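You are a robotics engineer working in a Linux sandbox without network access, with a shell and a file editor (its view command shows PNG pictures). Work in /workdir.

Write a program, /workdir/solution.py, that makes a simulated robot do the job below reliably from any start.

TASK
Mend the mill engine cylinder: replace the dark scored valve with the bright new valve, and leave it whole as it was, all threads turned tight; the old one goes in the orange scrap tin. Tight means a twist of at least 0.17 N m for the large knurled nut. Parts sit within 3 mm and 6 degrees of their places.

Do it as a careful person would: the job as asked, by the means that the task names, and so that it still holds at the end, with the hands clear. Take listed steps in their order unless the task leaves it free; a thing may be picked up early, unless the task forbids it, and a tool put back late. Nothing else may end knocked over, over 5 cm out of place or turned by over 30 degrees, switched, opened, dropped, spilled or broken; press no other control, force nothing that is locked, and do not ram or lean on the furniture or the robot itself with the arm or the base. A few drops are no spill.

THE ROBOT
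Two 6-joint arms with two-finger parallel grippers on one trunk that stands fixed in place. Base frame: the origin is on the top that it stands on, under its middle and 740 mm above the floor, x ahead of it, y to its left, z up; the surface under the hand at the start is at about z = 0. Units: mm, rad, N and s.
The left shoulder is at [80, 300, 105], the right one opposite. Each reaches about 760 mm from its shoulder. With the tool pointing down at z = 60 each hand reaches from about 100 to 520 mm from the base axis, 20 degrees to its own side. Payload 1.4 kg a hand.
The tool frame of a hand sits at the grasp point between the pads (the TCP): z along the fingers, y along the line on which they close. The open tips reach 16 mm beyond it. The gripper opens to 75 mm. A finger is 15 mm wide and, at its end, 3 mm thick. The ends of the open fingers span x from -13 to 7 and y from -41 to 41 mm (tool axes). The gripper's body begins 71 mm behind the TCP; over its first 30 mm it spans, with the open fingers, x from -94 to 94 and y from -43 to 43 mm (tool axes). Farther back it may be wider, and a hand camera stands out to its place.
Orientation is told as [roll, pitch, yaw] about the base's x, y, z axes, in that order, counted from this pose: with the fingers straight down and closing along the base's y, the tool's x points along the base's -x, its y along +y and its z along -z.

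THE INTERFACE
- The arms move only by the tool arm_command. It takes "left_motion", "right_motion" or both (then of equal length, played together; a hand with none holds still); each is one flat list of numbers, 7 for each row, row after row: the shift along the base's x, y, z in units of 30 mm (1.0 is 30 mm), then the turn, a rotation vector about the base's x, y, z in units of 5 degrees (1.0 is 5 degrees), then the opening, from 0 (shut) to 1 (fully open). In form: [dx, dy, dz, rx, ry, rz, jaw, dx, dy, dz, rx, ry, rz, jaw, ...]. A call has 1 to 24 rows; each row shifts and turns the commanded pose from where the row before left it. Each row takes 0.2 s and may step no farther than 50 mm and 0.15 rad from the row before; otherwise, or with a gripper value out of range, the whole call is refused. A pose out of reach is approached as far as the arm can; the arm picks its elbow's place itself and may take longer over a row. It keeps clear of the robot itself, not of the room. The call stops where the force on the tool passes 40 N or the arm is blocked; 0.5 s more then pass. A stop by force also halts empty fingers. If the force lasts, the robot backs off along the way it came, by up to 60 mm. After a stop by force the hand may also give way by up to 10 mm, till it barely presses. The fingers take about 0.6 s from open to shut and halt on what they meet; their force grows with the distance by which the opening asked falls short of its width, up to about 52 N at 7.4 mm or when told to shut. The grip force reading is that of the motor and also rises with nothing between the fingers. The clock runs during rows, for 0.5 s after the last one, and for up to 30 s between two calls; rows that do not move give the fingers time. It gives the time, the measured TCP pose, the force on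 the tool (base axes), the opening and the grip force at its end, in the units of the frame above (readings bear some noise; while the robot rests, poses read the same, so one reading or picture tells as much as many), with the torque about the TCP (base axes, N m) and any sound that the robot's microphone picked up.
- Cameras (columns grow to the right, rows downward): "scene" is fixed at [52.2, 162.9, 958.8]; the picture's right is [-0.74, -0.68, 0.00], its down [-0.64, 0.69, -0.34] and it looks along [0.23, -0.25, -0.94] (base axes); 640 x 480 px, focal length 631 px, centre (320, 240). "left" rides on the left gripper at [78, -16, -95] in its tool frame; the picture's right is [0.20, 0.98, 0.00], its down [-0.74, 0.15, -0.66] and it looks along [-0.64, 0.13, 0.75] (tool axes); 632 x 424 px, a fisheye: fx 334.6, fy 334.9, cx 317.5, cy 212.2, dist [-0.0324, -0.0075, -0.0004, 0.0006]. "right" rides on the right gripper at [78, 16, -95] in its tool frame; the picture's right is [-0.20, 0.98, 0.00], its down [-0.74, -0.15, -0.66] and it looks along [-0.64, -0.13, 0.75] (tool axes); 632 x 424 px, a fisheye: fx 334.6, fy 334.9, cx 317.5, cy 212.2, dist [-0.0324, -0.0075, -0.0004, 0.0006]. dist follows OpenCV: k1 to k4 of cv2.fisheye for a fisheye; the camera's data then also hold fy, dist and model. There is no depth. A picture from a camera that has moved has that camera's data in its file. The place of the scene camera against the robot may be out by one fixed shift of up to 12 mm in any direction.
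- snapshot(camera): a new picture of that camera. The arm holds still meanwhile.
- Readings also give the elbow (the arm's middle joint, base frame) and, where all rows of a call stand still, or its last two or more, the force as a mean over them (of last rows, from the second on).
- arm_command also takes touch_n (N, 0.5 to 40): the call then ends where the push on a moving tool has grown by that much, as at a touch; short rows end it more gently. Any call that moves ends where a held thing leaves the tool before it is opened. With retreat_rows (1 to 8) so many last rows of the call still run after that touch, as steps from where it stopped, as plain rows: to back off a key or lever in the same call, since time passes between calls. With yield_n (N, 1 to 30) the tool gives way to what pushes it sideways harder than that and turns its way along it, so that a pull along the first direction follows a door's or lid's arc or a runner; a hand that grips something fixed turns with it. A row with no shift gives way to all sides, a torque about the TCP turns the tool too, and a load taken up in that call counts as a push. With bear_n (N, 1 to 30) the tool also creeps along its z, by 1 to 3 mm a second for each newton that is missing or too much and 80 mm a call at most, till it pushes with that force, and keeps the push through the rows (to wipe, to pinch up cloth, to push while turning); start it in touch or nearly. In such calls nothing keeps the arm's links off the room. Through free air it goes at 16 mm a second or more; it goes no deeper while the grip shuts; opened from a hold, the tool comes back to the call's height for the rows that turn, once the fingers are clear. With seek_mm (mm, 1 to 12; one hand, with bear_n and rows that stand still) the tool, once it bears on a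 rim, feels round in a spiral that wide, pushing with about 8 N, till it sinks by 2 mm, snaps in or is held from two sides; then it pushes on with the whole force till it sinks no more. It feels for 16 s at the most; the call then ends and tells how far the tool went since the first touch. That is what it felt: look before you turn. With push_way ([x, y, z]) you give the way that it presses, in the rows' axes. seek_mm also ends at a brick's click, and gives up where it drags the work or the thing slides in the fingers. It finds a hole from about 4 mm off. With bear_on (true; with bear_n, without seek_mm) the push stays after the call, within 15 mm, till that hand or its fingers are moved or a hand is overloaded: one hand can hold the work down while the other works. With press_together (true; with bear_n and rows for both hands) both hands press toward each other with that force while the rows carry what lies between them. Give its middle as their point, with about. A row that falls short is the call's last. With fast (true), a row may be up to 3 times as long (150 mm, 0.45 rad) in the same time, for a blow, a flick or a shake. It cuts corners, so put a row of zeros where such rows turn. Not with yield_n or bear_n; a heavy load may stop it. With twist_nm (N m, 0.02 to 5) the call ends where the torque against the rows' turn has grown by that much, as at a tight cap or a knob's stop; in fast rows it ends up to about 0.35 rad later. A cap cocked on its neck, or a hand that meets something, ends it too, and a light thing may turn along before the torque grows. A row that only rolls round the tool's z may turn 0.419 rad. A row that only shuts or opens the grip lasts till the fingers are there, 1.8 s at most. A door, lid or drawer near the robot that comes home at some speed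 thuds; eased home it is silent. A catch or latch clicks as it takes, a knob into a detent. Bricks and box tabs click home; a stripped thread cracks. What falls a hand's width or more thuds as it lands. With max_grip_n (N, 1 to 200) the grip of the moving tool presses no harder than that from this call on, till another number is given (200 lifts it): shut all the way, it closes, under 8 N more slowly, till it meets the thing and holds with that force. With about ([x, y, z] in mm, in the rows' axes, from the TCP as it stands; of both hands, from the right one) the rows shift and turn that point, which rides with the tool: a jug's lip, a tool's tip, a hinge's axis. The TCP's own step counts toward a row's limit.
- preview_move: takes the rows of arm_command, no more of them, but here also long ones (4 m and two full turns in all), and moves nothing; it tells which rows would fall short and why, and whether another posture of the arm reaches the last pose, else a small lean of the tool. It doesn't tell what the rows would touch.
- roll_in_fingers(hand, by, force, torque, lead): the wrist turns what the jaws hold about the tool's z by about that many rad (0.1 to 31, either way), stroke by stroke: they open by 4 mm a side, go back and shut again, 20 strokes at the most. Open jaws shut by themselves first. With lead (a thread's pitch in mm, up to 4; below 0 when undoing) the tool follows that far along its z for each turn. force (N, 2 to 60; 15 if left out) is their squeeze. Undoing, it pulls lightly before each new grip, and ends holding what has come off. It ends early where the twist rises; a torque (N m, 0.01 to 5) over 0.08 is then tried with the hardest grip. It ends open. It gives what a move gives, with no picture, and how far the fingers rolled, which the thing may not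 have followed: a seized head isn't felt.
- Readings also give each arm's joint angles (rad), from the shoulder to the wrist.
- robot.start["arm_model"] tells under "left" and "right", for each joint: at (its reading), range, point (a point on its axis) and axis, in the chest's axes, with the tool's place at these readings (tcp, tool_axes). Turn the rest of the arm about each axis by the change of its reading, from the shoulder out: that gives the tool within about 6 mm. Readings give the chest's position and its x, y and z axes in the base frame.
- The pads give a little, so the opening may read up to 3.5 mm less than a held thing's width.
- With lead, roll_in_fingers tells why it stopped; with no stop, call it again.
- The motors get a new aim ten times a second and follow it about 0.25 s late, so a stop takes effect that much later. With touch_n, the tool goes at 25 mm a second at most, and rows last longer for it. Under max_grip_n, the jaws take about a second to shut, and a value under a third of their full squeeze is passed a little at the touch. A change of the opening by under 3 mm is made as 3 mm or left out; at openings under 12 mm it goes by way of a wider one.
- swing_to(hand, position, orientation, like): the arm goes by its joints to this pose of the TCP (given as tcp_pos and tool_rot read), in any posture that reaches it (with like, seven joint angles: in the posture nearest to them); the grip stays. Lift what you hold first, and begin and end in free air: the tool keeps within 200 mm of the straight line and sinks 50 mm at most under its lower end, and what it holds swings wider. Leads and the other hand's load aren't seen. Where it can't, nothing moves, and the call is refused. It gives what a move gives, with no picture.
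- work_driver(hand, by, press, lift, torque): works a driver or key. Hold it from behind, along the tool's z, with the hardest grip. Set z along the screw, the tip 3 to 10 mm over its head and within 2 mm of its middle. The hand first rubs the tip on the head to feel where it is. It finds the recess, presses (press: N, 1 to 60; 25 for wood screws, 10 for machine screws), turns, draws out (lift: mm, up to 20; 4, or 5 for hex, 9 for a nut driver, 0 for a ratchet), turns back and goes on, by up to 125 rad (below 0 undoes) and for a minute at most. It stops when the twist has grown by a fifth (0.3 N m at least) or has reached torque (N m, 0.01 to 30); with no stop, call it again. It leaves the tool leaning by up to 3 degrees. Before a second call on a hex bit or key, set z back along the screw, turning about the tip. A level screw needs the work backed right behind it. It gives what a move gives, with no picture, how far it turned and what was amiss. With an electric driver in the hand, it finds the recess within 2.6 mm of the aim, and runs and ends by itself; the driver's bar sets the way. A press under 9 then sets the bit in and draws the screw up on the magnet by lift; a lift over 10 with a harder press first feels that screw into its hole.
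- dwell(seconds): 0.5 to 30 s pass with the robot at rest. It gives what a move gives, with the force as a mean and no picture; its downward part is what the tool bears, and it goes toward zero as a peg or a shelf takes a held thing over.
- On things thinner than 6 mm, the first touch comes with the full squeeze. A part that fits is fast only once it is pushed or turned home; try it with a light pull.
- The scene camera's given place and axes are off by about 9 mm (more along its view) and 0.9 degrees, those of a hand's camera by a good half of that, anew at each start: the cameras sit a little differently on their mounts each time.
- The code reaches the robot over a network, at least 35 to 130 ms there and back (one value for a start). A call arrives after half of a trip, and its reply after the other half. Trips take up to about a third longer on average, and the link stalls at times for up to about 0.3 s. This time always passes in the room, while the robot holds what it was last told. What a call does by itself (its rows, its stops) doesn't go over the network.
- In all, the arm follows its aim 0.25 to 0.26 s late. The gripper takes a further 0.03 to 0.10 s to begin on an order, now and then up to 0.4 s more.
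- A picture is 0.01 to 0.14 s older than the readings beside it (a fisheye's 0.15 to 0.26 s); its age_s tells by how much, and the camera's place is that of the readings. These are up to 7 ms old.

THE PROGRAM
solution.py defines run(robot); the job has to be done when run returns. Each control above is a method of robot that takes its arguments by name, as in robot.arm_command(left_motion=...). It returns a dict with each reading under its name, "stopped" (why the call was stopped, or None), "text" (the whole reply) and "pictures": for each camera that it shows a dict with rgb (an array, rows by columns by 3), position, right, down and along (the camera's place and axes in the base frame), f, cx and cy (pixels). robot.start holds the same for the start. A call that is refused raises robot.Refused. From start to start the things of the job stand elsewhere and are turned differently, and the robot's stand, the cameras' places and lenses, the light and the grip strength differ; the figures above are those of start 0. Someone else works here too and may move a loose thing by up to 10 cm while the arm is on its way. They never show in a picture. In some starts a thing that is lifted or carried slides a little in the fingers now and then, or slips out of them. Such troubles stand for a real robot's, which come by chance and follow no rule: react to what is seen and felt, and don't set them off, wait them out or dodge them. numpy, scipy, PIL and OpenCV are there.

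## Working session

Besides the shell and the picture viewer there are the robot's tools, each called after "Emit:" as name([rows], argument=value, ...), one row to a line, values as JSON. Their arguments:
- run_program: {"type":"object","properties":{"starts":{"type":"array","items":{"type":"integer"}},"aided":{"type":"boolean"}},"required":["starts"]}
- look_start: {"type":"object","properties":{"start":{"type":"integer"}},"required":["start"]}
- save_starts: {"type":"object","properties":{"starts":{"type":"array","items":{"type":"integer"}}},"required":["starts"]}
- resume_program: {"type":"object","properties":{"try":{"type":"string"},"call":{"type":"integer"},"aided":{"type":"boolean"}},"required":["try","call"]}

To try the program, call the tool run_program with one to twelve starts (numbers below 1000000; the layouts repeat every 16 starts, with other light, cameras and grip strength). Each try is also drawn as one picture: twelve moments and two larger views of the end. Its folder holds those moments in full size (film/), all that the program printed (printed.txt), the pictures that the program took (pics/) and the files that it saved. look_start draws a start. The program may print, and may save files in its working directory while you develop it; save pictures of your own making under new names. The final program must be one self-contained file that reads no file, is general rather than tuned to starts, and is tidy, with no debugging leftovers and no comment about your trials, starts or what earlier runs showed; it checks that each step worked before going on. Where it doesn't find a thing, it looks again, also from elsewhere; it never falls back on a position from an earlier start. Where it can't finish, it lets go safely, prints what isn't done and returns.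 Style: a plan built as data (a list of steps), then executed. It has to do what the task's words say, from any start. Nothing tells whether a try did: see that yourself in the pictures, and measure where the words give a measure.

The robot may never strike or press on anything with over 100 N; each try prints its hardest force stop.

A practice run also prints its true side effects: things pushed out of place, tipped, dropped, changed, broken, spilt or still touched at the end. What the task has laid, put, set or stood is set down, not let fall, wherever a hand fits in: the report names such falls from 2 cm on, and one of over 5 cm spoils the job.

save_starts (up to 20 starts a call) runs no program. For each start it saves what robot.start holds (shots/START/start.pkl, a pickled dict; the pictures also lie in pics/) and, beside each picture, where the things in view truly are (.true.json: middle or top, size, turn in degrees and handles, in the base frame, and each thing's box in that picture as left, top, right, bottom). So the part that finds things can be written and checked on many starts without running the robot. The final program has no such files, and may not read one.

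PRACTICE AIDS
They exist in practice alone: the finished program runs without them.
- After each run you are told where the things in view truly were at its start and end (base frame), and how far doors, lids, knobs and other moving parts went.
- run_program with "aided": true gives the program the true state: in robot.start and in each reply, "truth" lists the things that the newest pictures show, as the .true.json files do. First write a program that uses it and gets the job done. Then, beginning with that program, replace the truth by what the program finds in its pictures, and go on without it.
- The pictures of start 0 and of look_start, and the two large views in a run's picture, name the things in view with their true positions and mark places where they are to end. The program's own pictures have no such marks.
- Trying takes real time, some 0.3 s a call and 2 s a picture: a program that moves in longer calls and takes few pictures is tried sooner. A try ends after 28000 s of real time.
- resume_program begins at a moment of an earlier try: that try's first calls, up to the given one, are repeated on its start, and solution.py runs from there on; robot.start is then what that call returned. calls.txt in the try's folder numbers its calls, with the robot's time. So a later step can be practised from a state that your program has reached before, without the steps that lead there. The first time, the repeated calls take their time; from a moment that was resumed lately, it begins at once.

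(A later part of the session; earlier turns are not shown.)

Emit:
run_program(starts=[48,51,52,53,55,56,58,59,60,61,62,63], aided=true)

```text
start 48: the program ran to its end; ended at 651 s after 434 calls; force stops 1, the hardest at 40 N; side effects: none; picture: runs/013_start48/film.png
truly, at the start (base frame, mm): bright new valve middle [236.0, -209.0, 21.0], turned 66.0 degrees; blue valve chest middle [240.0, 25.0, 92.0], turned -90.0 degrees; bright chest plate middle [240.0, 25.0, 107.0], turned -90.0 degrees; large knurled nut middle [240.0, 54.0, 118.0], turned -90.0 degrees; large knurled nut middle [240.0, -4.0, 118.0], turned -90.0 degrees; orange scrap tin top [315.0, -175.0, 16.0], turned -90.0 degrees; orange scrap tin middle [315.0, -175.0, 23.0], turned -90.0 degrees; yellow duster middle [279.0, 506.0, 13.0], its own corners [[166.0, 430.0, 1.0], [383.0, 436.0, 1.0], [379.0, 591.0, 1.0], [178.0, 590.0, 1.0]], 40% lying open; valve leaflet middle [565.0, 66.0, 133.0], turned -85.0 degrees; valve repair board middle [295.0, 25.0, 6.0], turned -90.0 degrees; blue mill cylinder middle [240.0, 25.0, 68.0], turned -90.0 degrees
truly, at the end (base frame, mm): bright new valve middle [457.0, 138.0, 9.0], turned 168.0 degrees; blue valve chest middle [366.0, 79.0, 22.0], turned -57.0 degrees; bright chest plate middle [273.0, 234.0, 17.0], turned -56.0 degrees; large knurled nut middle [240.0, 145.0, 19.0], turned -125.0 degrees; large knurled nut middle [304.0, 143.0, 19.0], turned -178.0 degrees; dark scored valve middle [376.0, -147.0, 25.0], turned -83.0 degrees; orange scrap tin top [383.0, -138.0, 16.0], turned -112.0 degrees; orange scrap tin middle [383.0, -138.0, 23.0], turned -112.0 degrees; yellow duster middle [289.0,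 511.0, 11.0], its own corners [[164.0, 431.0, 1.0], [418.0, 446.0, 1.0], [374.0, 621.0, 1.0], [178.0, 590.0, 1.0]], 48% lying open
put_back: the left hand was stopped on its way
put_back: the new valve is not where it should be
put_back: the left hand was stopped on its way
put_back: the left hand was stopped on its way
put_back: the left hand was stopped on its way
put_back: the left hand was stopped on its way
Not done: seat the new valve; put the chest back; put the plate back; screw the rear nut on tight; screw the front nut on tight; see that the old valve is in the tin

start 51: the program ran to its end; ended at 1109 s after 935 calls; force stops 0; side effects: none; picture: runs/013_start51/film.png
truly, at the start (base frame, mm): bright new valve middle [204.0, 56.0, 9.0], turned -177.0 degrees; blue valve chest middle [290.0, 75.0, 92.0], turned -90.0 degrees; bright chest plate middle [290.0, 75.0, 107.0], turned -90.0 degrees; large knurled nut middle [290.0, 104.0, 118.0], turned -90.0 degrees; large knurled nut middle [290.0, 46.0, 118.0], turned -90.0 degrees; orange scrap tin top [365.0, -125.0, 16.0], turned -90.0 degrees; orange scrap tin middle [365.0, -125.0, 23.0], turned -90.0 degrees; valve repair board middle [345.0, 75.0, 6.0], turned -90.0 degrees; blue mill cylinder middle [290.0, 75.0, 68.0], turned -90.0 degrees; yellow duster middle [329.0, 556.0, 13.0], its own corners [[216.0, 480.0, 1.0], [433.0, 486.0, 1.0], [429.0, 641.0, 1.0], [228.0, 640.0, 1.0]], 40% lying open; valve leaflet middle [619.0, 103.0, 133.0], turned -89.0 degrees
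truly, at the end (base frame, mm): blue valve chest middle [290.0, 75.0, 92.0], turned -90.0 degrees; bright chest plate middle [290.0, 75.0, 107.0], turned -90.0 degrees; large knurled nut middle [290.0, 104.0, 118.0], turned -112.0 degrees; large knurled nut middle [290.0, 46.0, 118.0], turned -145.0 degrees; dark scored valve middle [370.0, -134.0, 25.0], turned -53.0 degrees; orange scrap tin top [365.0, -125.0, 16.0], turned -90.0 degrees; orange scrap tin middle [365.0, -125.0, 23.0], turned -90.0 degrees; blue mill cylinder middle [290.0, 75.0, 68.0], turned -90.0 degrees; yellow duster middle [329.0, 556.0, 13.0], its own corners [[216.0, 480.0, 1.0], [433.0, 486.0, 1.0], [429.0, 641.0, 1.0], [228.0, 640.0, 1.0]], 40% lying open; valve repair board middle [345.0, 75.0, 6.0], turned -90.0 degrees
put_back: the chest slipped out of the fingers
The cylinder is mended.

start 52: the program ran to its end; ended at 905 s after 806 calls; force stops 0; side effects: none; picture: runs/013_start52/film.png
truly, at the start (base frame, mm): bright new valve middle [187.0, -82.0, 9.0], turned -33.0 degrees; blue valve chest middle [290.0, 75.0, 92.0], turned -90.0 degrees; bright chest plate middle [290.0, 75.0, 107.0], turned -90.0 degrees; large knurled nut middle [290.0, 104.0, 118.0], turned -90.0 degrees; large knurled nut middle [290.0, 46.0, 118.0], turned -90.0 degrees; orange scrap tin top [361.0, -89.0, 16.0], turned -62.0 degrees; orange scrap tin middle [361.0, -89.0, 23.0], turned -62.0 degrees; valve repair board middle [345.0, 75.0, 6.0], turned -90.0 degrees; blue mill cylinder middle [290.0, 75.0, 68.0], turned -90.0 degrees; valve leaflet middle [621.0, 149.0, 133.0], turned -91.0 degrees; yellow duster middle [329.0, 556.0, 13.0], its own corners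 [[216.0, 480.0, 1.0], [433.0, 486.0, 1.0], [429.0, 641.0, 1.0], [228.0, 640.0, 1.0]], 40% lying open
truly, at the end (base frame, mm): blue valve chest middle [290.0, 75.0, 92.0], turned -90.0 degrees; bright chest plate middle [290.0, 75.0, 107.0], turned -90.0 degrees; large knurled nut middle [290.0, 104.0, 118.0], turned -99.0 degrees; dark scored valve middle [360.0, -93.0, 25.0], turned -53.0 degrees; orange scrap tin top [361.0, -89.0, 16.0], turned -62.0 degrees; blue mill cylinder middle [290.0, 75.0, 68.0], turned -90.0 degrees; orange scrap tin middle [361.0, -89.0, 23.0], turned -62.0 degrees; yellow duster middle [329.0, 556.0, 13.0], its own corners [[216.0, 480.0, 1.0], [433.0, 486.0, 1.0], [429.0, 641.0, 1.0], [228.0, 640.0, 1.0]], 40% lying open; valve repair board middle [345.0, 75.0, 6.0], turned -90.0 degrees
put_back: the chest is not where it should be
The cylinder is mended.

start 53: the program ran to its end; ended at 1170 s after 960 calls; force stops 0; side effects: none; picture: runs/013_start53/film.png
truly, at the start (base frame, mm): bright new valve middle [197.0, -118.0, 11.0], turned 110.0 degrees; blue valve chest middle [290.0, 75.0, 92.0], turned -90.0 degrees; bright chest plate middle [290.0, 75.0, 107.0], turned -90.0 degrees; large knurled nut middle [290.0, 104.0, 118.0], turned -90.0 degrees; large knurled nut middle [290.0, 46.0, 118.0], turned -90.0 degrees; orange scrap tin top [365.0, -125.0, 16.0], turned -90.0 degrees; orange scrap tin middle [365.0, -125.0, 23.0], turned -90.0 degrees; valve repair board middle [345.0, 75.0, 6.0], turned -90.0 degrees; blue mill cylinder middle [290.0, 75.0, 68.0], turned -90.0 degrees; yellow duster middle [329.0, 556.0, 13.0], its own corners [[216.0, 480.0, 1.0], [433.0, 486.0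, 1.0], [429.0, 641.0, 1.0], [228.0, 640.0, 1.0]], 40% lying open; valve leaflet middle [613.0, 42.0, 133.0], turned -94.0 degrees
truly, at the end (base frame, mm): blue valve chest middle [290.0, 76.0, 92.0], turned -90.0 degrees; bright chest plate middle [290.0, 75.0, 107.0], turned -90.0 degrees; large knurled nut middle [290.0, 104.0, 118.0], turned -104.0 degrees; large knurled nut middle [290.0, 46.0, 118.0], turned 76.0 degrees; dark scored valve middle [370.0, -135.0, 25.0], turned -46.0 degrees; orange scrap tin top [365.0, -125.0, 16.0], turned -90.0 degrees; blue mill cylinder middle [290.0, 75.0, 68.0], turned -90.0 degrees; orange scrap tin middle [365.0, -125.0, 23.0], turned -90.0 degrees; valve repair board middle [345.0, 75.0, 6.0], turned -90.0 degrees; yellow duster middle [329.0, 556.0, 13.0], its own corners [[216.0, 480.0, 1.0], [433.0, 486.0, 1.0], [429.0, 641.0, 1.0], [228.0, 640.0, 1.0]], 40% lying open
put_back: the right hand was stopped on its way
put_back: the chest is not where it should be
The cylinder is mended.

start 55: the program ran to its end; ended at 1502 s after 1419 calls; force stops 0; side effects: none; picture: runs/013_start55/film.png
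truly, at the start (base frame, mm): bright new valve middle [181.0, -44.0, 9.0], turned 11.0 degrees; blue valve chest middle [290.0, 75.0, 92.0], turned -90.0 degrees; bright chest plate middle [290.0, 75.0, 107.0], turned -90.0 degrees; large knurled nut middle [290.0, 104.0, 118.0], turned -90.0 degrees; large knurled nut middle [290.0, 46.0, 118.0], turned -90.0 degrees; orange scrap tin top [365.0, -125.0, 16.0], turned -90.0 degrees; orange scrap tin middle [365.0, -125.0, 23.0], turned -90.0 degrees; valve repair board middle [345.0, 75.0, 6.0], turned -90.0 degrees; blue mill cylinder middle [290.0, 75.0, 68.0], turned -90.0 degrees; yellow duster middle [329.0, 556.0, 13.0], its own corners [[216.0, 480.0, 1.0], [433.0, 486.0, 1.0], [429.0, 641.0, 1.0], [228.0, 640.0, 1.0]], 40% lying open; valve leaflet middle [615.0, 51.0, 133.0], turned -86.0 degrees
truly, at the end (base frame, mm): blue valve chest middle [291.0, 77.0, 92.0], turned -90.0 degrees; bright chest plate middle [291.0, 77.0, 107.0], turned -90.0 degrees; large knurled nut middle [291.0, 106.0, 118.0], turned -108.0 degrees; large knurled nut middle [291.0, 48.0, 118.0], turned -139.0 degrees; dark scored valve middle [369.0, -126.0, 25.0], turned -53.0 degrees; orange scrap tin top [366.0, -124.0, 16.0], turned -90.0 degrees; blue mill cylinder middle [291.0, 77.0, 68.0], turned -90.0 degrees; valve repair board middle [346.0, 76.0, 6.0], turned -90.0 degrees; orange scrap tin middle [366.0, -124.0, 23.0], turned -90.0 degrees; valve leaflet middle [615.0, 51.0, 133.0], turned -86.0 degrees
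put_back: the new valve does not sit right
put_back: the new valve does not go in
put_back: the new valve does not go in
put_back: the new valve does not go in

start 56: the program ran to its end; ended at 946 s after 830 calls; force stops 0; side effects: none; picture: runs/013_start56/film.png
truly, at the start (base frame, mm): bright new valve middle [192.0, -10.0, 9.0], turned 102.0 degrees; blue valve chest middle [290.0, 75.0, 92.0], turned -90.0 degrees; bright chest plate middle [290.0, 75.0, 107.0], turned -90.0 degrees; large knurled nut middle [290.0, 104.0, 118.0], turned -90.0 degrees; large knurled nut middle [290.0, 46.0, 118.0], turned -90.0 degrees; orange scrap tin top [365.0, -125.0, 16.0], turned -90.0 degrees; orange scrap tin middle [365.0, -125.0, 23.0], turned -90.0 degrees; valve repair board middle [345.0, 75.0, 6.0], turned -90.0 degrees; blue mill cylinder middle [290.0, 75.0, 68.0], turned -90.0 degrees; yellow duster middle [329.0, 556.0, 13.0], its own corners [[216.0, 480.0, 1.0], [433.0, 486.0, 1.0], [429.0, 641.0, 1.0], [228.0, 640.0, 1.0]], 40% lying open; valve leaflet middle [624.0, 67.0, 133.0], turned -92.0 degrees
truly, at the end (base frame, mm): blue valve chest middle [290.0, 75.0, 92.0], turned -90.0 degrees; bright chest plate middle [290.0, 75.0, 107.0], turned -90.0 degrees; large knurled nut middle [290.0, 104.0, 118.0], turned -108.0 degrees; large knurled nut middle [290.0, 46.0, 118.0], turned -134.0 degrees; dark scored valve middle [365.0, -130.0, 25.0], turned -53.0 degrees; orange scrap tin top [365.0, -125.0, 16.0], turned -90.0 degrees; blue mill cylinder middle [290.0, 75.0, 68.0], turned -90.0 degrees; orange scrap tin middle [365.0, -125.0, 23.0], turned -90.0 degrees; valve repair board middle [345.0,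 75.0, 6.0], turned -90.0 degrees; yellow duster middle [329.0, 556.0, 13.0], its own corners [[216.0, 480.0, 1.0], [433.0, 486.0, 1.0], [429.0, 641.0, 1.0], [228.0, 640.0, 1.0]], 40% lying open
scrap: the fingers did not close on the old valve
scrap: the fingers did not close on the old valve
The cylinder is mended.

start 58: the program ran to its end; ended at 1049 s after 1192 calls; force stops 0; side effects: none; picture: runs/013_start58/film.png
truly, at the start (base frame, mm): bright new valve middle [243.0, 16.0, 21.0], turned 50.0 degrees; blue valve chest middle [290.0, 125.0, 92.0], turned -90.0 degrees; bright chest plate middle [290.0, 125.0, 107.0], turned -90.0 degrees; large knurled nut middle [290.0, 154.0, 118.0], turned -90.0 degrees; large knurled nut middle [290.0, 96.0, 118.0], turned -90.0 degrees; orange scrap tin top [365.0, -75.0, 16.0], turned -90.0 degrees; valve repair board middle [345.0, 125.0, 6.0], turned -90.0 degrees; blue mill cylinder middle [290.0, 125.0, 68.0], turned -90.0 degrees; valve leaflet middle [611.0, 170.0, 133.0], turned -95.0 degrees; orange scrap tin middle [365.0, -75.0, 23.0], turned -90.0 degrees; yellow duster middle [329.0, 606.0, 13.0], its own corners [[216.0, 530.0, 1.0], [433.0, 536.0, 1.0], [429.0, 691.0, 1.0], [228.0, 690.0, 1.0]], 40% lying open
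truly, at the end (base frame, mm): bright new valve middle [391.0, 192.0, 21.0], turned 143.0 degrees; blue valve chest middle [413.0, 311.0, 22.0], turned -37.0 degrees; bright chest plate middle [291.0, 333.0, 17.0], turned -36.0 degrees; large knurled nut middle [291.0, 246.0, 19.0], turned -155.0 degrees; large knurled nut middle [352.0, 243.0, 19.0], turned -174.0 degrees; dark scored valve middle [368.0, -82.0, 25.0], turned -50.0 degrees; orange scrap tin top [365.0, -75.0, 16.0], turned -90.0 degrees; blue mill cylinder middle [290.0, 125.0, 68.0], turned -90.0 degrees; valve repair board middle [345.0, 125.0, 6.0], turned -90.0 degrees; orange scrap tin middle [365.0, -75.0, 23.0], turned -90.0 degrees
put_back: the new valve does not go in
put_back: the new valve does not go in
put_back: the new valve does not go in
put_back: the new valve does not go in
put_back: the new valve does not go in
put_back: the new valve does not go in
Not done: seat the new valve; put the chest back; put the plate back; screw the rear nut on tight; screw the front nut on tight; see that the old valve is in the tin

start 59: the program ran to its end; ended at 959 s after 814 calls; force stops 0; side effects: none; picture: runs/013_start59/film.png
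truly, at the start (base frame, mm): bright new valve middle [130.0, -130.0, 21.0], turned -99.0 degrees; blue valve chest middle [190.0, 25.0, 92.0], turned -90.0 degrees; bright chest plate middle [190.0, 25.0, 107.0], turned -90.0 degrees; large knurled nut middle [190.0, 54.0, 118.0], turned -90.0 degrees; large knurled nut middle [190.0, -4.0, 118.0], turned -90.0 degrees; orange scrap tin top [265.0, -175.0, 16.0], turned -90.0 degrees; orange scrap tin middle [265.0, -175.0, 23.0], turned -90.0 degrees; valve leaflet middle [512.0, 64.0, 133.0], turned -87.0 degrees; yellow duster middle [229.0, 506.0, 13.0], its own corners [[116.0, 430.0, 1.0], [333.0, 436.0, 1.0], [329.0, 591.0, 1.0], [128.0, 590.0, 1.0]], 40% lying open; valve repair board middle [245.0, 25.0, 6.0], turned -90.0 degrees; blue mill cylinder middle [190.0, 25.0, 68.0], turned -90.0 degrees
truly, at the end (base frame, mm): dark scored valve middle [270.0, -179.0, 25.0], turned -65.0 degrees; orange scrap tin top [265.0, -175.0, 16.0], turned -90.0 degrees; orange scrap tin middle [265.0, -175.0, 23.0], turned -90.0 degrees; yellow duster middle [229.0, 506.0, 13.0], its own corners [[116.0, 430.0, 1.0], [333.0, 436.0, 1.0], [329.0, 591.0, 1.0], [128.0, 590.0, 1.0]], 40% lying open; blue mill cylinder middle [190.0, 25.0, 68.0], turned -90.0 degrees; valve leaflet middle [512.0, 64.0, 133.0], turned -87.0 degrees
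put_back: the left hand has no free way
put_back: the left hand has no free way
put_back: the new valve is not where it should be
The cylinder is mended.

start 60: the program ran to its end; ended at 1146 s after 1054 calls; force stops 0; side effects: none; picture: runs/013_start60/film.png
truly, at the start (base frame, mm): bright new valve middle [222.0, -71.0, 21.0], turned -17.0 degrees; blue valve chest middle [290.0, 75.0, 92.0], turned -90.0 degrees; bright chest plate middle [290.0, 75.0, 107.0], turned -90.0 degrees; large knurled nut middle [290.0, 104.0, 118.0], turned -90.0 degrees; large knurled nut middle [290.0, 46.0, 118.0], turned -90.0 degrees; orange scrap tin top [365.0, -125.0, 16.0], turned -90.0 degrees; orange scrap tin middle [365.0, -125.0, 23.0], turned -90.0 degrees; valve repair board middle [345.0, 75.0, 6.0], turned -90.0 degrees; blue mill cylinder middle [290.0, 75.0, 68.0], turned -90.0 degrees; valve leaflet middle [618.0, 111.0, 133.0], turned -89.0 degrees; yellow duster middle [329.0, 556.0, 13.0], its own corners [[216.0, 480.0, 1.0], [433.0, 486.0, 1.0], [429.0, 641.0, 1.0], [228.0, 640.0, 1.0]], 40% lying open
truly, at the end (base frame, mm): blue valve chest middle [291.0, 77.0, 92.0], turned -90.0 degrees; bright chest plate middle [291.0, 76.0, 107.0], turned -90.0 degrees; large knurled nut middle [291.0, 106.0, 118.0], turned -103.0 degrees; large knurled nut middle [290.0, 48.0, 118.0], turned -131.0 degrees; dark scored valve middle [369.0, -129.0, 25.0], turned -55.0 degrees; orange scrap tin top [365.0, -124.0, 16.0], turned -90.0 degrees; blue mill cylinder middle [290.0, 77.0, 68.0], turned -90.0 degrees; orange scrap tin middle [365.0, -124.0, 23.0], turned -90.0 degrees; valve repair board middle [345.0, 76.0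, 6.0], turned -90.0 degrees; yellow duster middle [329.0, 556.0, 13.0], its own corners [[216.0, 480.0, 1.0], [433.0, 486.0, 1.0], [429.0, 641.0, 1.0], [228.0, 640.0, 1.0]], 40% lying open
scrap: the fingers did not close on the old valve
put_back: the new valve does not sit right
put_back: the new valve does not go in
The cylinder is mended.

start 61: the program ran to its end; ended at 903 s after 766 calls; force stops 0; side effects: none; picture: runs/013_start61/film.png
truly, at the start (base frame, mm): bright new valve middle [293.0, -31.0, 21.0], turned 78.0 degrees; blue valve chest middle [290.0, 75.0, 92.0], turned -90.0 degrees; bright chest plate middle [290.0, 75.0, 107.0], turned -90.0 degrees; large knurled nut middle [290.0, 104.0, 118.0], turned -90.0 degrees; large knurled nut middle [290.0, 46.0, 118.0], turned -90.0 degrees; orange scrap tin top [365.0, -125.0, 16.0], turned -90.0 degrees; orange scrap tin middle [365.0, -125.0, 23.0], turned -90.0 degrees; valve repair board middle [345.0, 75.0, 6.0], turned -90.0 degrees; blue mill cylinder middle [290.0, 75.0, 68.0], turned -90.0 degrees; yellow duster middle [329.0, 556.0, 13.0], its own corners [[216.0, 480.0, 1.0], [433.0, 486.0, 1.0], [429.0, 641.0, 1.0], [228.0, 640.0, 1.0]], 40% lying open; valve leaflet middle [621.0, 96.0, 133.0], turned -91.0 degrees
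truly, at the end (base frame, mm): blue valve chest middle [290.0, 75.0, 92.0], turned -90.0 degrees; bright chest plate middle [290.0, 76.0, 107.0], turned -90.0 degrees; large knurled nut middle [290.0, 104.0, 118.0], turned -111.0 degrees; large knurled nut middle [290.0, 46.0, 118.0], turned -137.0 degrees; dark scored valve middle [367.0, -130.0, 25.0], turned -54.0 degrees; orange scrap tin top [365.0, -125.0, 16.0], turned -90.0 degrees; blue mill cylinder middle [290.0, 75.0, 68.0], turned -90.0 degrees; orange scrap tin middle [365.0, -125.0, 23.0], turned -90.0 degrees; valve repair board middle [345.0, 75.0, 6.0], turned -90.0 degrees; yellow duster middle [329.0, 556.0, 13.0], its own corners [[216.0, 480.0, 1.0], [433.0, 486.0, 1.0], [429.0, 641.0, 1.0], [228.0, 640.0, 1.0]], 40% lying open
scrap: the fingers did not close on the old valve
The cylinder is mended.

start 62: the program ran to its end; ended at 117 s after 65 calls; force stops 0; side effects: none; picture: runs/013_start62/film.png
truly, at the start (base frame, mm): bright new valve middle [228.0, -97.0, 21.0], turned 62.0 degrees; blue valve chest middle [290.0, 125.0, 92.0], turned -90.0 degrees; bright chest plate middle [290.0, 125.0, 107.0], turned -90.0 degrees; large knurled nut middle [290.0, 154.0, 118.0], turned -90.0 degrees; large knurled nut middle [290.0, 96.0, 118.0], turned -90.0 degrees; orange scrap tin top [356.0, -26.0, 16.0], turned -3.0 degrees; valve repair board middle [345.0, 125.0, 6.0], turned -90.0 degrees; blue mill cylinder middle [290.0, 125.0, 68.0], turned -90.0 degrees; valve leaflet middle [610.0, 139.0, 133.0], turned -88.0 degrees; orange scrap tin middle [356.0, -26.0, 23.0], turned -3.0 degrees; yellow duster middle [329.0, 606.0, 13.0], its own corners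 [[216.0, 530.0, 1.0], [433.0, 536.0, 1.0], [429.0, 691.0, 1.0], [228.0, 690.0, 1.0]], 40% lying open
truly, at the end (base frame, mm): bright new valve middle [228.0, -97.0, 21.0], turned 62.0 degrees; blue valve chest middle [290.0, 125.0, 92.0], turned -90.0 degrees; bright chest plate middle [290.0, 125.0, 107.0], turned -90.0 degrees; large knurled nut middle [290.0, 154.0, 118.0], turned -90.0 degrees; large knurled nut middle [290.0, 96.0, 118.0], turned -90.0 degrees; orange scrap tin top [356.0, -26.0, 16.0], turned -3.0 degrees; blue mill cylinder middle [290.0, 125.0, 68.0], turned -90.0 degrees
find_cylinder: the cylinder is not where it seemed to be
find_cylinder: the cylinder is not where it seemed to be
find_cylinder: the cylinder is not where it seemed to be
find_cylinder: the cylinder is not where it seemed to be
find_cylinder: the cylinder is not where it seemed to be
find_cylinder: the cylinder is not where it seemed to be
Not done: find the cylinder; look over the bench; take off the rear nut; take off the front nut; take off the plate; take off the chest; lay the old valve in the tin; seat the new valve; put the chest back; put the plate back; screw the rear nut on tight; screw the front nut on tight; see that the old valve is in the tin

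start 63: the program ran to its end; ended at 315 s after 285 calls; force stops 0; side effects: none; picture: runs/013_start63/film.png
truly, at the start (base frame, mm): bright new valve middle [129.0, 16.0, 9.0], turned -61.0 degrees; blue valve chest middle [240.0, 175.0, 92.0], turned -90.0 degrees; bright chest plate middle [240.0, 175.0, 107.0], turned -90.0 degrees; large knurled nut middle [240.0, 204.0, 118.0], turned -90.0 degrees; large knurled nut middle [240.0, 146.0, 118.0], turned -90.0 degrees; orange scrap tin top [315.0, -25.0, 16.0], turned -90.0 degrees; valve leaflet middle [554.0, 300.0, 133.0], turned -88.0 degrees; valve repair board middle [295.0, 175.0, 6.0], turned -90.0 degrees; blue mill cylinder middle [240.0, 175.0, 68.0], turned -90.0 degrees; orange scrap tin middle [315.0, -25.0, 23.0], turned -90.0 degrees; yellow duster middle [279.0, 656.0, 13.0], its own corners [[166.0, 580.0, 1.0], [383.0, 586.0, 1.0], [379.0, 741.0, 1.0], [178.0, 740.0, 1.0]], 40% lying open
truly, at the end (base frame, mm): bright new valve middle [129.0, 16.0, 9.0], turned -61.0 degrees; blue valve chest middle [254.0, 201.0, 92.0], turned -78.0 degrees; bright chest plate middle [254.0, 200.0, 107.0], turned -78.0 degrees; large knurled nut middle [339.0, 183.0, 19.0], turned 141.0 degrees; large knurled nut middle [437.0, 150.0, 7.0], turned -125.0 degrees; orange scrap tin top [315.0, -25.0, 16.0], turned -90.0 degrees; blue mill cylinder middle [254.0, 201.0, 68.0], turned -78.0 degrees; valve repair board middle [295.0, 175.0, 6.0], turned -90.0 degrees; valve leaflet middle [555.0, 300.0, 133.0], turned -88.0 degrees
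take_off: the fingers did not close on the front nut
take_off: the fingers did not close on the front nut
take_off: the fingers did not close on the front nut
take_off: the fingers did not close on the front nut
take_off: the fingers did not close on the front nut
take_off: the fingers did not close on the front nut
stand_clear: the left hand was stopped on its way
Not done: take off the front nut; take off the plate; take off the chest; lay the old valve in the tin; seat the new valve; put the chest back; put the plate back; screw the rear nut on tight; screw the front nut on tight; see that the old valve is in the tin
```

```bash
cd /workdir/dev; wc -l src/*.py; ls; ls /workdir/runs | tail -30
```

```text
   76 src/10_geom.py
  116 src/20_shape.py
  153 src/30_view.py
   27 src/40_calib.py
  201 src/50_arm.py
  119 src/60_things.py
   44 src/65_pose.py
  124 src/70_bench.py
  125 src/75_find.py
  184 src/80_moves.py
  337 src/85_handling.py
  345 src/90_job.py
 1851 total
base0.py
c1.py
c10.py
c11.py
c2.py
c3.py
c4.py
c5.py
c6.py
c7.py
c8.py
c9.py
d1.py
d2.py
d3.py
d4.py
dbg.py
dry.py
dv.py
e1.py
e2.py
e3.py
e4.py
e5.py
e6.py
e7.py
e8.py
ecommon.py
ed.py
fingba.py
fingfit.py
geo1.py
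geo2.py
kin.py
lg.sh
lv.py
mk.sh
mont.py
old
res.py
src
state.py
t1.py
t2.py
t3.py
t4.py
t5.py
006_start2
007_start2
008_start1
008_start2
009_start2
010_start13
010_start5
010_start7
010_start9
011_start0
011_start1
011_start11
011_start15
011_start2
012_start17
012_start18
012_start21
012_start25
013_start48
013_start51
013_start52
013_start53
013_start55
013_start56
013_start58
013_start59
013_start60
013_start61
013_start62
013_start63
```

```bash
cd /workdir/dev; cat src/10_geom.py src/20_shape.py src/30_view.py
```

```text
import collections
import functools
import itertools

import cv2
import numpy as np
from scipy.spatial import ConvexHull
from scipy.spatial.transform import Rotation

# ---------------------------------------------------------------- geometry

DOWN = np.diag([-1.0, 1.0, -1.0])
UP = np.array([0.0, 0.0, 1.0])
DEG = np.pi / 180


def turn(vector):
    return cv2.Rodrigues(np.asarray(vector, float))[0]


def turn_vector(matrix):
    return Rotation.from_matrix(matrix[:3, :3]).as_rotvec()


def pose(position=(0, 0, 0), axes=None):
    out = np.eye(4)
    out[:3, 3] = position
    if axes is not None:
        out[:3, :3] = axes
    return out


def flat(x, y, z, yaw=0.0):
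    return pose((x, y, z), turn((0, 0, yaw)))


def inverse(frame):
    return pose(-frame[:3, :3].T @ frame[:3, 3], frame[:3, :3].T)


def place(frame, points):
    return np.asarray(points, float) @ frame[:3, :3].T + frame[:3, 3]


def shifted(frame, by):
    return pose(frame[:3, 3] + by, frame[:3, :3])


def nudged(frame, step):
    """The frame shifted by step[:3] and turned about its own origin by step[3:], in outer axes."""
    return pose(frame[:3, 3] + step[:3], turn(step[3:]) @ frame[:3, :3])


def step_between(start, end):
    return np.r_[end[:3, 3] - start[:3, 3], turn_vector(end[:3, :3] @ start[:3, :3].T)]


def yaw_of(frame):
    return np.arctan2(frame[1, 0], frame[0, 0])


def slant_of(frame):
    """By how many degrees a frame's z misses straight down."""
    return np.arctan2(length(frame[:2, 2]), -frame[2, 2]) / DEG


def wrapped(angle, period=2 * np.pi):
    return (angle + period / 2) % period - period / 2


def unit(vector):
    return vector / (np.linalg.norm(vector, axis=-1, keepdims=True) + 1e-12)


def length(vector):
    return float(np.linalg.norm(vector))


# ---------------------------------------------------------------- shapes


class Shape:
    """Edges that a camera can see, and convex solids that hide what is behind them."""

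    def __init__(self, spacing=3.0):
        self.spacing = spacing
        self.points, self.tangents = np.zeros((0, 3)), np.zeros((0, 3))
        self.solids, self.rounds = [], []

    def _add(self, points, tangents):
        self.points = np.vstack([self.points, points])
        self.tangents = np.vstack([self.tangents, np.broadcast_to(tangents, points.shape)])
        return self

    def line(self, a, b):
        a, b = np.array(a, float), np.array(b, float)
        count = max(1, round(length(b - a) / self.spacing))
        return self._add(a + np.outer((np.arange(count) + 0.5) / count, b - a), unit(b - a))

    def outline(self, corners):
        for a, b in zip(corners, np.roll(corners, -1, axis=0)):
            self.line(a, b)
        return self

    def oblong(self, half_x, half_y, z):
        return self.outline([(half_x * i, half_y * j, z) for i, j in ((1, 1), (-1, 1), (-1, -1), (1, -1))])

    @staticmethod
    def _ring(axis, count):
        u, v = np.eye(3)[(axis + 1) % 3], np.eye(3)[(axis + 2) % 3]
        angle = (np.arange(count) + 0.5) * 2 * np.pi / count
        return np.outer(np.cos(angle), u) + np.outer(np.sin(angle), v)

    def circle(self, centre, radius, axis=2):
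        ring = self._ring(axis, max(12, round(2 * np.pi * radius / self.spacing)))
        return self._add(centre + radius * ring, np.cross(np.eye(3)[axis], ring))

    def solid(self, corners):
        planes = ConvexHull(corners).equations
        self.solids.append(np.unique(planes.round(5), axis=0))
        return self

    def box(self, low, high, foot=True):
        corners = np.array(list(itertools.product(*zip(low, high))), float)
        for a, b in itertools.combinations(corners, 2):
            if np.count_nonzero(a != b) == 1 and (foot or max(a[2], b[2]) > low[2]):
                self.line(a, b)
        return self.solid(corners)

    def rod(self, start, radius, extent, axis=2, ends=(0, 1)):
        start, along = np.array(start, float), np.eye(3)[axis] * extent
        for end in ends:
            self.circle(start + end * along, radius, axis)
        self.rounds.append((start, along, radius))
        ring = start + radius * self._ring(axis, 16)
        return self.solid(np.vstack([ring, ring + along]))

    def join(self, other, frame=np.eye(4)):
        axes = frame[:3, :3]
        self._add(place(frame, other.points), other.tangents @ axes.T)
        for planes in other.solids:
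            normals = planes[:, :3] @ axes.T
            self.solids.append(np.c_[normals, planes[:, 3] - normals @ frame[:3, 3]])
        self.rounds += [(place(frame, start), axes @ along, radius) for start, along, radius in other.rounds]
        return self

    def hides(self, eye, points, skin=-0.3):
        """Which points lie behind one of the solids, these grown by skin."""
        hidden = np.zeros(len(points), bool)
        for planes in self.solids:
            at_eye = planes[:, :3] @ eye + planes[:, 3] - skin
            rate = (points - eye) @ planes[:, :3].T
            rate[np.abs(rate) < 1e-9] = 1e-9
            crossing = -at_eye / rate
            enter = np.where(rate < 0, crossing, 0).max(axis=1)
            leave = np.where(rate > 0, crossing, 1).min(axis=1)
            hidden |= np.maximum(enter, 0) < np.minimum(leave, 1)
        return hidden

    def edges(self, eye):
        """The edge points seen from eye, with their directions."""
        points, tangents = [self.points], [self.tangents]
        for start, along, radius in self.rounds:
            axis = unit(along)
            to_eye = eye - start - axis * (axis @ (eye - start))
            if length(to_eye) > 1.2 * radius:
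                near, count = radius / length(to_eye), max(1, round(length(along) / self.spacing))
                for side in (-1, 1):
                    rim = near * unit(to_eye) + side * np.sqrt(1 - near ** 2) * np.cross(axis, unit(to_eye))
                    points.append(start + radius * rim + np.outer((np.arange(count) + 0.5) / count, along))
                    tangents.append(np.tile(axis, (count, 1)))
        points, tangents = np.vstack(points), np.vstack(tangents)
        seen = ~self.hides(eye, points) & (np.abs((unit(points - eye) * tangents).sum(axis=1)) < 0.97)
        return points[seen], tangents[seen]


FINGER_TIP = 15.5
FINGER = np.array([[6.1, 3.07, 14.26], [5.8, 0.5, 15.5], [-6.6, -0.46, 14.5], [6.15, 7.49, -11.0],
                   [6.05, 24.0, -50.5], [-75.15, 3.98, -61.0]])
FINGER_EDGES = ((0, 3, 8, 0.1, 0.9), (3, 4, 14, 0.07, 0.9), (5, 2, 18, 0.3, 0.95), (2, 1, 3, 0.2, 0.7),
                (1, 0, 1, 0.5, 0.5))


def gripper_shape(gap):
    shape = Shape()
    tip = [(6.2, 0, 16), (6.2, 3, 16), (-6.6, 0, 16), (-6.6, 3, 16)]
    knee = [(6.2, 0.8, -11), (6.2, 7.5, -11), (-30, 0.8, -11), (-30, 7.5, -11)]
    root = [(6.2, 2.5, -62), (6.2, 24, -50), (6.2, 24, -62), (-76, 3, -62), (-76, 24, -62)]
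    for side in (-1, 1):
        for corners in (tip + knee, knee + root):
            shape.solid((np.array(corners) + (0, gap / 2, 0)) * (1, side, 1))
    return shape.solid(list(itertools.product((-94, 7), (-62, 62), (-100, -61))))


# ---------------------------------------------------------------- pictures


class View:
    """One picture and the place of the camera that took it."""

    def __init__(self, picture):
        self.rgb = np.asarray(picture["rgb"], np.uint8)
        self.height, self.width = self.rgb.shape[:2]
        self.focal = np.array([picture["f"], picture.get("fy", picture["f"])])
        self.centre = np.array([picture["cx"], picture["cy"]]) - 0.5
        self.dist = np.array(picture["dist"]) if picture.get("model") == "fisheye" else None
        axes = Rotation.from_matrix(np.column_stack([picture[k] for k in ("right", "down", "along")]))
        self.frame = pose(picture["position"], axes.as_matrix())
        self.light = cv2.GaussianBlur(self.rgb.astype(np.float32) + 25, (0, 0), 0.7)
        self.tone = np.log(self.light)
        self.grey = self.tone.mean(axis=2)
        self.red, self.yellow = self.tone[..., 0] - self.tone[..., 1], self.tone[..., 1] - self.tone[..., 2]
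        self.ink = 1.8 * self.tone - 0.8 * self.grey[..., None]
        self.covers = []

    def _bent(self, angle):
        return angle * np.polyval(np.r_[self.dist[::-1], 1], angle ** 2)

    def pixels(self, points):
        """Where points, given in the camera's own frame, lie in the picture."""
        if self.dist is None:
            return points[..., :2] / np.maximum(points[..., 2:], 1) * self.focal + self.centre
        radius = np.linalg.norm(points[..., :2], axis=-1, keepdims=True) + 1e-9
        angle = np.minimum(np.arctan2(radius, points[..., 2:]), 1.5)
        return points[..., :2] * self._bent(angle) / radius * self.focal + self.centre

    def project(self, points):
        return self.pixels(place(inverse(self.frame), points))

    def rays(self, pixels):
        plane = (np.asarray(pixels, float) - self.centre) / self.focal
        depth = np.ones_like(plane[..., :1])
        if self.dist is not None:
            radius = np.linalg.norm(plane, axis=-1, keepdims=True) + 1e-9
            angle = radius.copy()
            for _ in range(6):
                angle += radius - self._bent(angle)
            plane, depth = plane * np.sin(angle) / radius, np.cos(angle)
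        return unit(np.concatenate([plane, depth], axis=-1)) @ self.frame[:3, :3].T

    def on_level(self, pixels, z):
        """Where the rays through these pixels meet the height z."""
        rays = self.rays(pixels)
        return self.frame[:3, 3] + rays * ((z - self.frame[2, 3]) / np.minimum(rays[..., 2:], -0.02))

    def inside(self, pixels, border=4):
        inside = np.all((pixels >= border) & (pixels <= np.array([self.width, self.height]) - 1 - border), axis=-1)
        if self.dist is not None:
            inside &= np.linalg.norm(pixels - self.centre, axis=-1) < 328 - border
        return inside

    def clear(self, points, covers=()):
        """Which points, given in the camera's frame, are in the picture with nothing in front."""
        clear = self.inside(self.pixels(points))
        for shape, frame, skin in [*self.covers, *covers]:
            back = inverse(frame)
            clear &= ~shape.hides(back[:3, 3], place(back, points), skin)
        return clear

    def edges(self, shape, frame, covers=()):
        """The visible edge points of a shape at frame (in the camera's frame), in the shape's own."""
        points, tangents = shape.edges(inverse(frame)[:3, 3])
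        clear = self.clear(place(frame, points), covers)
        return points[clear], tangents[clear]

    def across(self, frame, points, tangents):
        """The pixels of edge points, and the directions across their edges."""
        pixels = self.pixels(place(frame, points))
        along = unit(self.pixels(place(frame, points + 0.05 * tangents)) - pixels)
        return pixels, along[:, ::-1] * (1, -1)

    @staticmethod
    def sample(image, pixels):
        pixels = pixels.astype(np.float32)
        return cv2.remap(image, pixels[..., 0], pixels[..., 1], cv2.INTER_LINEAR, borderMode=cv2.BORDER_REPLICATE)

    def steps(self, pixels, normals, reach, brighter=False):
        """Offsets and strengths of the strongest colour steps on a short line through each pixel."""
        offsets = np.arange(-reach - 1.5, reach + 1.6, 0.5)
        line = pixels[:, None] + normals[:, None] * offsets[:, None]
        beside = normals[:, None, ::-1] * (1.2, -1.2)
        colour = sum(self.sample(self.light, line + k * beside) for k in (-1, 0, 1)) / 3
        change, level = colour[:, 4:] - colour[:, :-4], (colour[:, 4:] + colour[:, :-4]).mean(axis=2) / 2
        change = 1.8 * change - 0.8 * change.mean(axis=2, keepdims=True)
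        rise = change.mean(axis=2) if brighter else np.sqrt((change ** 2).mean(axis=2))
        before, here, after = rise[:, :-2], rise[:, 1:-1], rise[:, 2:]
        peaks = np.where((here >= before) & (here > after), here / level[:, 1:-1], 0)
        where = offsets[3:-3] + 0.25 * np.clip((before - after) / (before - 2 * here + after - 1e-9), -1, 1)
        best = np.argsort(-peaks, axis=1)[:, :2 + int(reach) // 4]
        return np.take_along_axis(where, best, 1), np.take_along_axis(peaks, best, 1)


Fit = collections.namedtuple("Fit", "values information agree count")


def best_change(slopes, offsets, trust, at, reach, tries):
    """The change of the parameters that lays most edge points on a colour step, sought from several starts."""
    size = len(at)
    changes = np.random.default_rng(0).normal(size=(tries, size))
    travel = np.sqrt(((changes @ slopes.T) ** 2).mean(axis=1))
    changes *= (np.minimum(1.5, 0.6 * reach / (travel + 1e-9)) * np.sqrt(np.linspace(0, 1, tries)))[:, None]
    for width in np.geomspace(max(reach / 3, 1.0), 0.7, 8 if tries > 1 else 4):
        misses = offsets - (changes @ slopes.T)[..., None]
        weights = trust / (1 + (misses / width) ** 2) ** 2
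        nearest = weights.argmax(axis=2)[..., None]
        miss = np.take_along_axis(misses, nearest, 2)[..., 0]
        weight = np.take_along_axis(weights, nearest, 2)[..., 0] / width ** 2
        information = (slopes.T * weight[:, None]) @ slopes
        pull = (weight * miss) @ slopes - (at + changes)
        changes += np.linalg.solve(information + np.eye(size), pull[..., None])[..., 0]
    support = (trust * np.exp(-((offsets - (changes @ slopes.T)[..., None]) / 1.2) ** 2)).max(axis=2).sum(axis=1)
    best = np.argmax(support - 0.5 * ((at + changes) ** 2).sum(axis=1))
    return changes[best], information[best], support[best] / len(slopes)


def fit_edges(sights, frames_of, spread, reach=None, start=None, brighter=False):
    """Changes some values till the edges of a shape lie on colour steps.

    Each sight is a view and a function that gives the shape's visible edges. frames_of(values) gives the shape's
    frame as each of these cameras has it, and spread is how uncertain the values are beforehand.
    """
    spread = np.asarray(spread, float)
    values = np.zeros(len(spread)) if start is None else np.array(start, float)
    while True:
        probes = [frames_of(values + 1e-3 * step) for step in np.diag(spread)]
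        lines, slopes = [], []
        for k, ((view, edges), frame) in enumerate(zip(sights, frames_of(values))):
            points, tangents = edges(frame)
            if len(points) >= 4:
                pixels, normals = view.across(frame, points, tangents)
                moved = view.pixels(np.array([place(probe[k], points) for probe in probes]))
                slopes.append(((moved - pixels) * normals).sum(axis=2).T / 1e-3)
                lines.append((view, pixels, normals))
        if not lines:
            return Fit(values, np.zeros((len(spread),) * 2), 0.0, 0)
        slopes = np.vstack(slopes)
        reach = reach or int(np.clip(2.5 * np.sqrt((slopes ** 2).sum(axis=1).mean()), 5, 36))
        offsets, strengths = np.concatenate([view.steps(*line, reach, brighter) for view, *line in lines], axis=1)
        trust = np.clip((strengths - 0.03) / 0.17, 0, 1)
        change, information, agree = best_change(slopes, offsets, trust, values / spread, reach,
                                                 1 if reach < 4 else 4 * reach)
        values = values + change * spread
        if reach <= 2:
            return Fit(values, information / np.outer(spread, spread), float(agree), len(trust))
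        reach = max(2, round(reach / 2.3))
```

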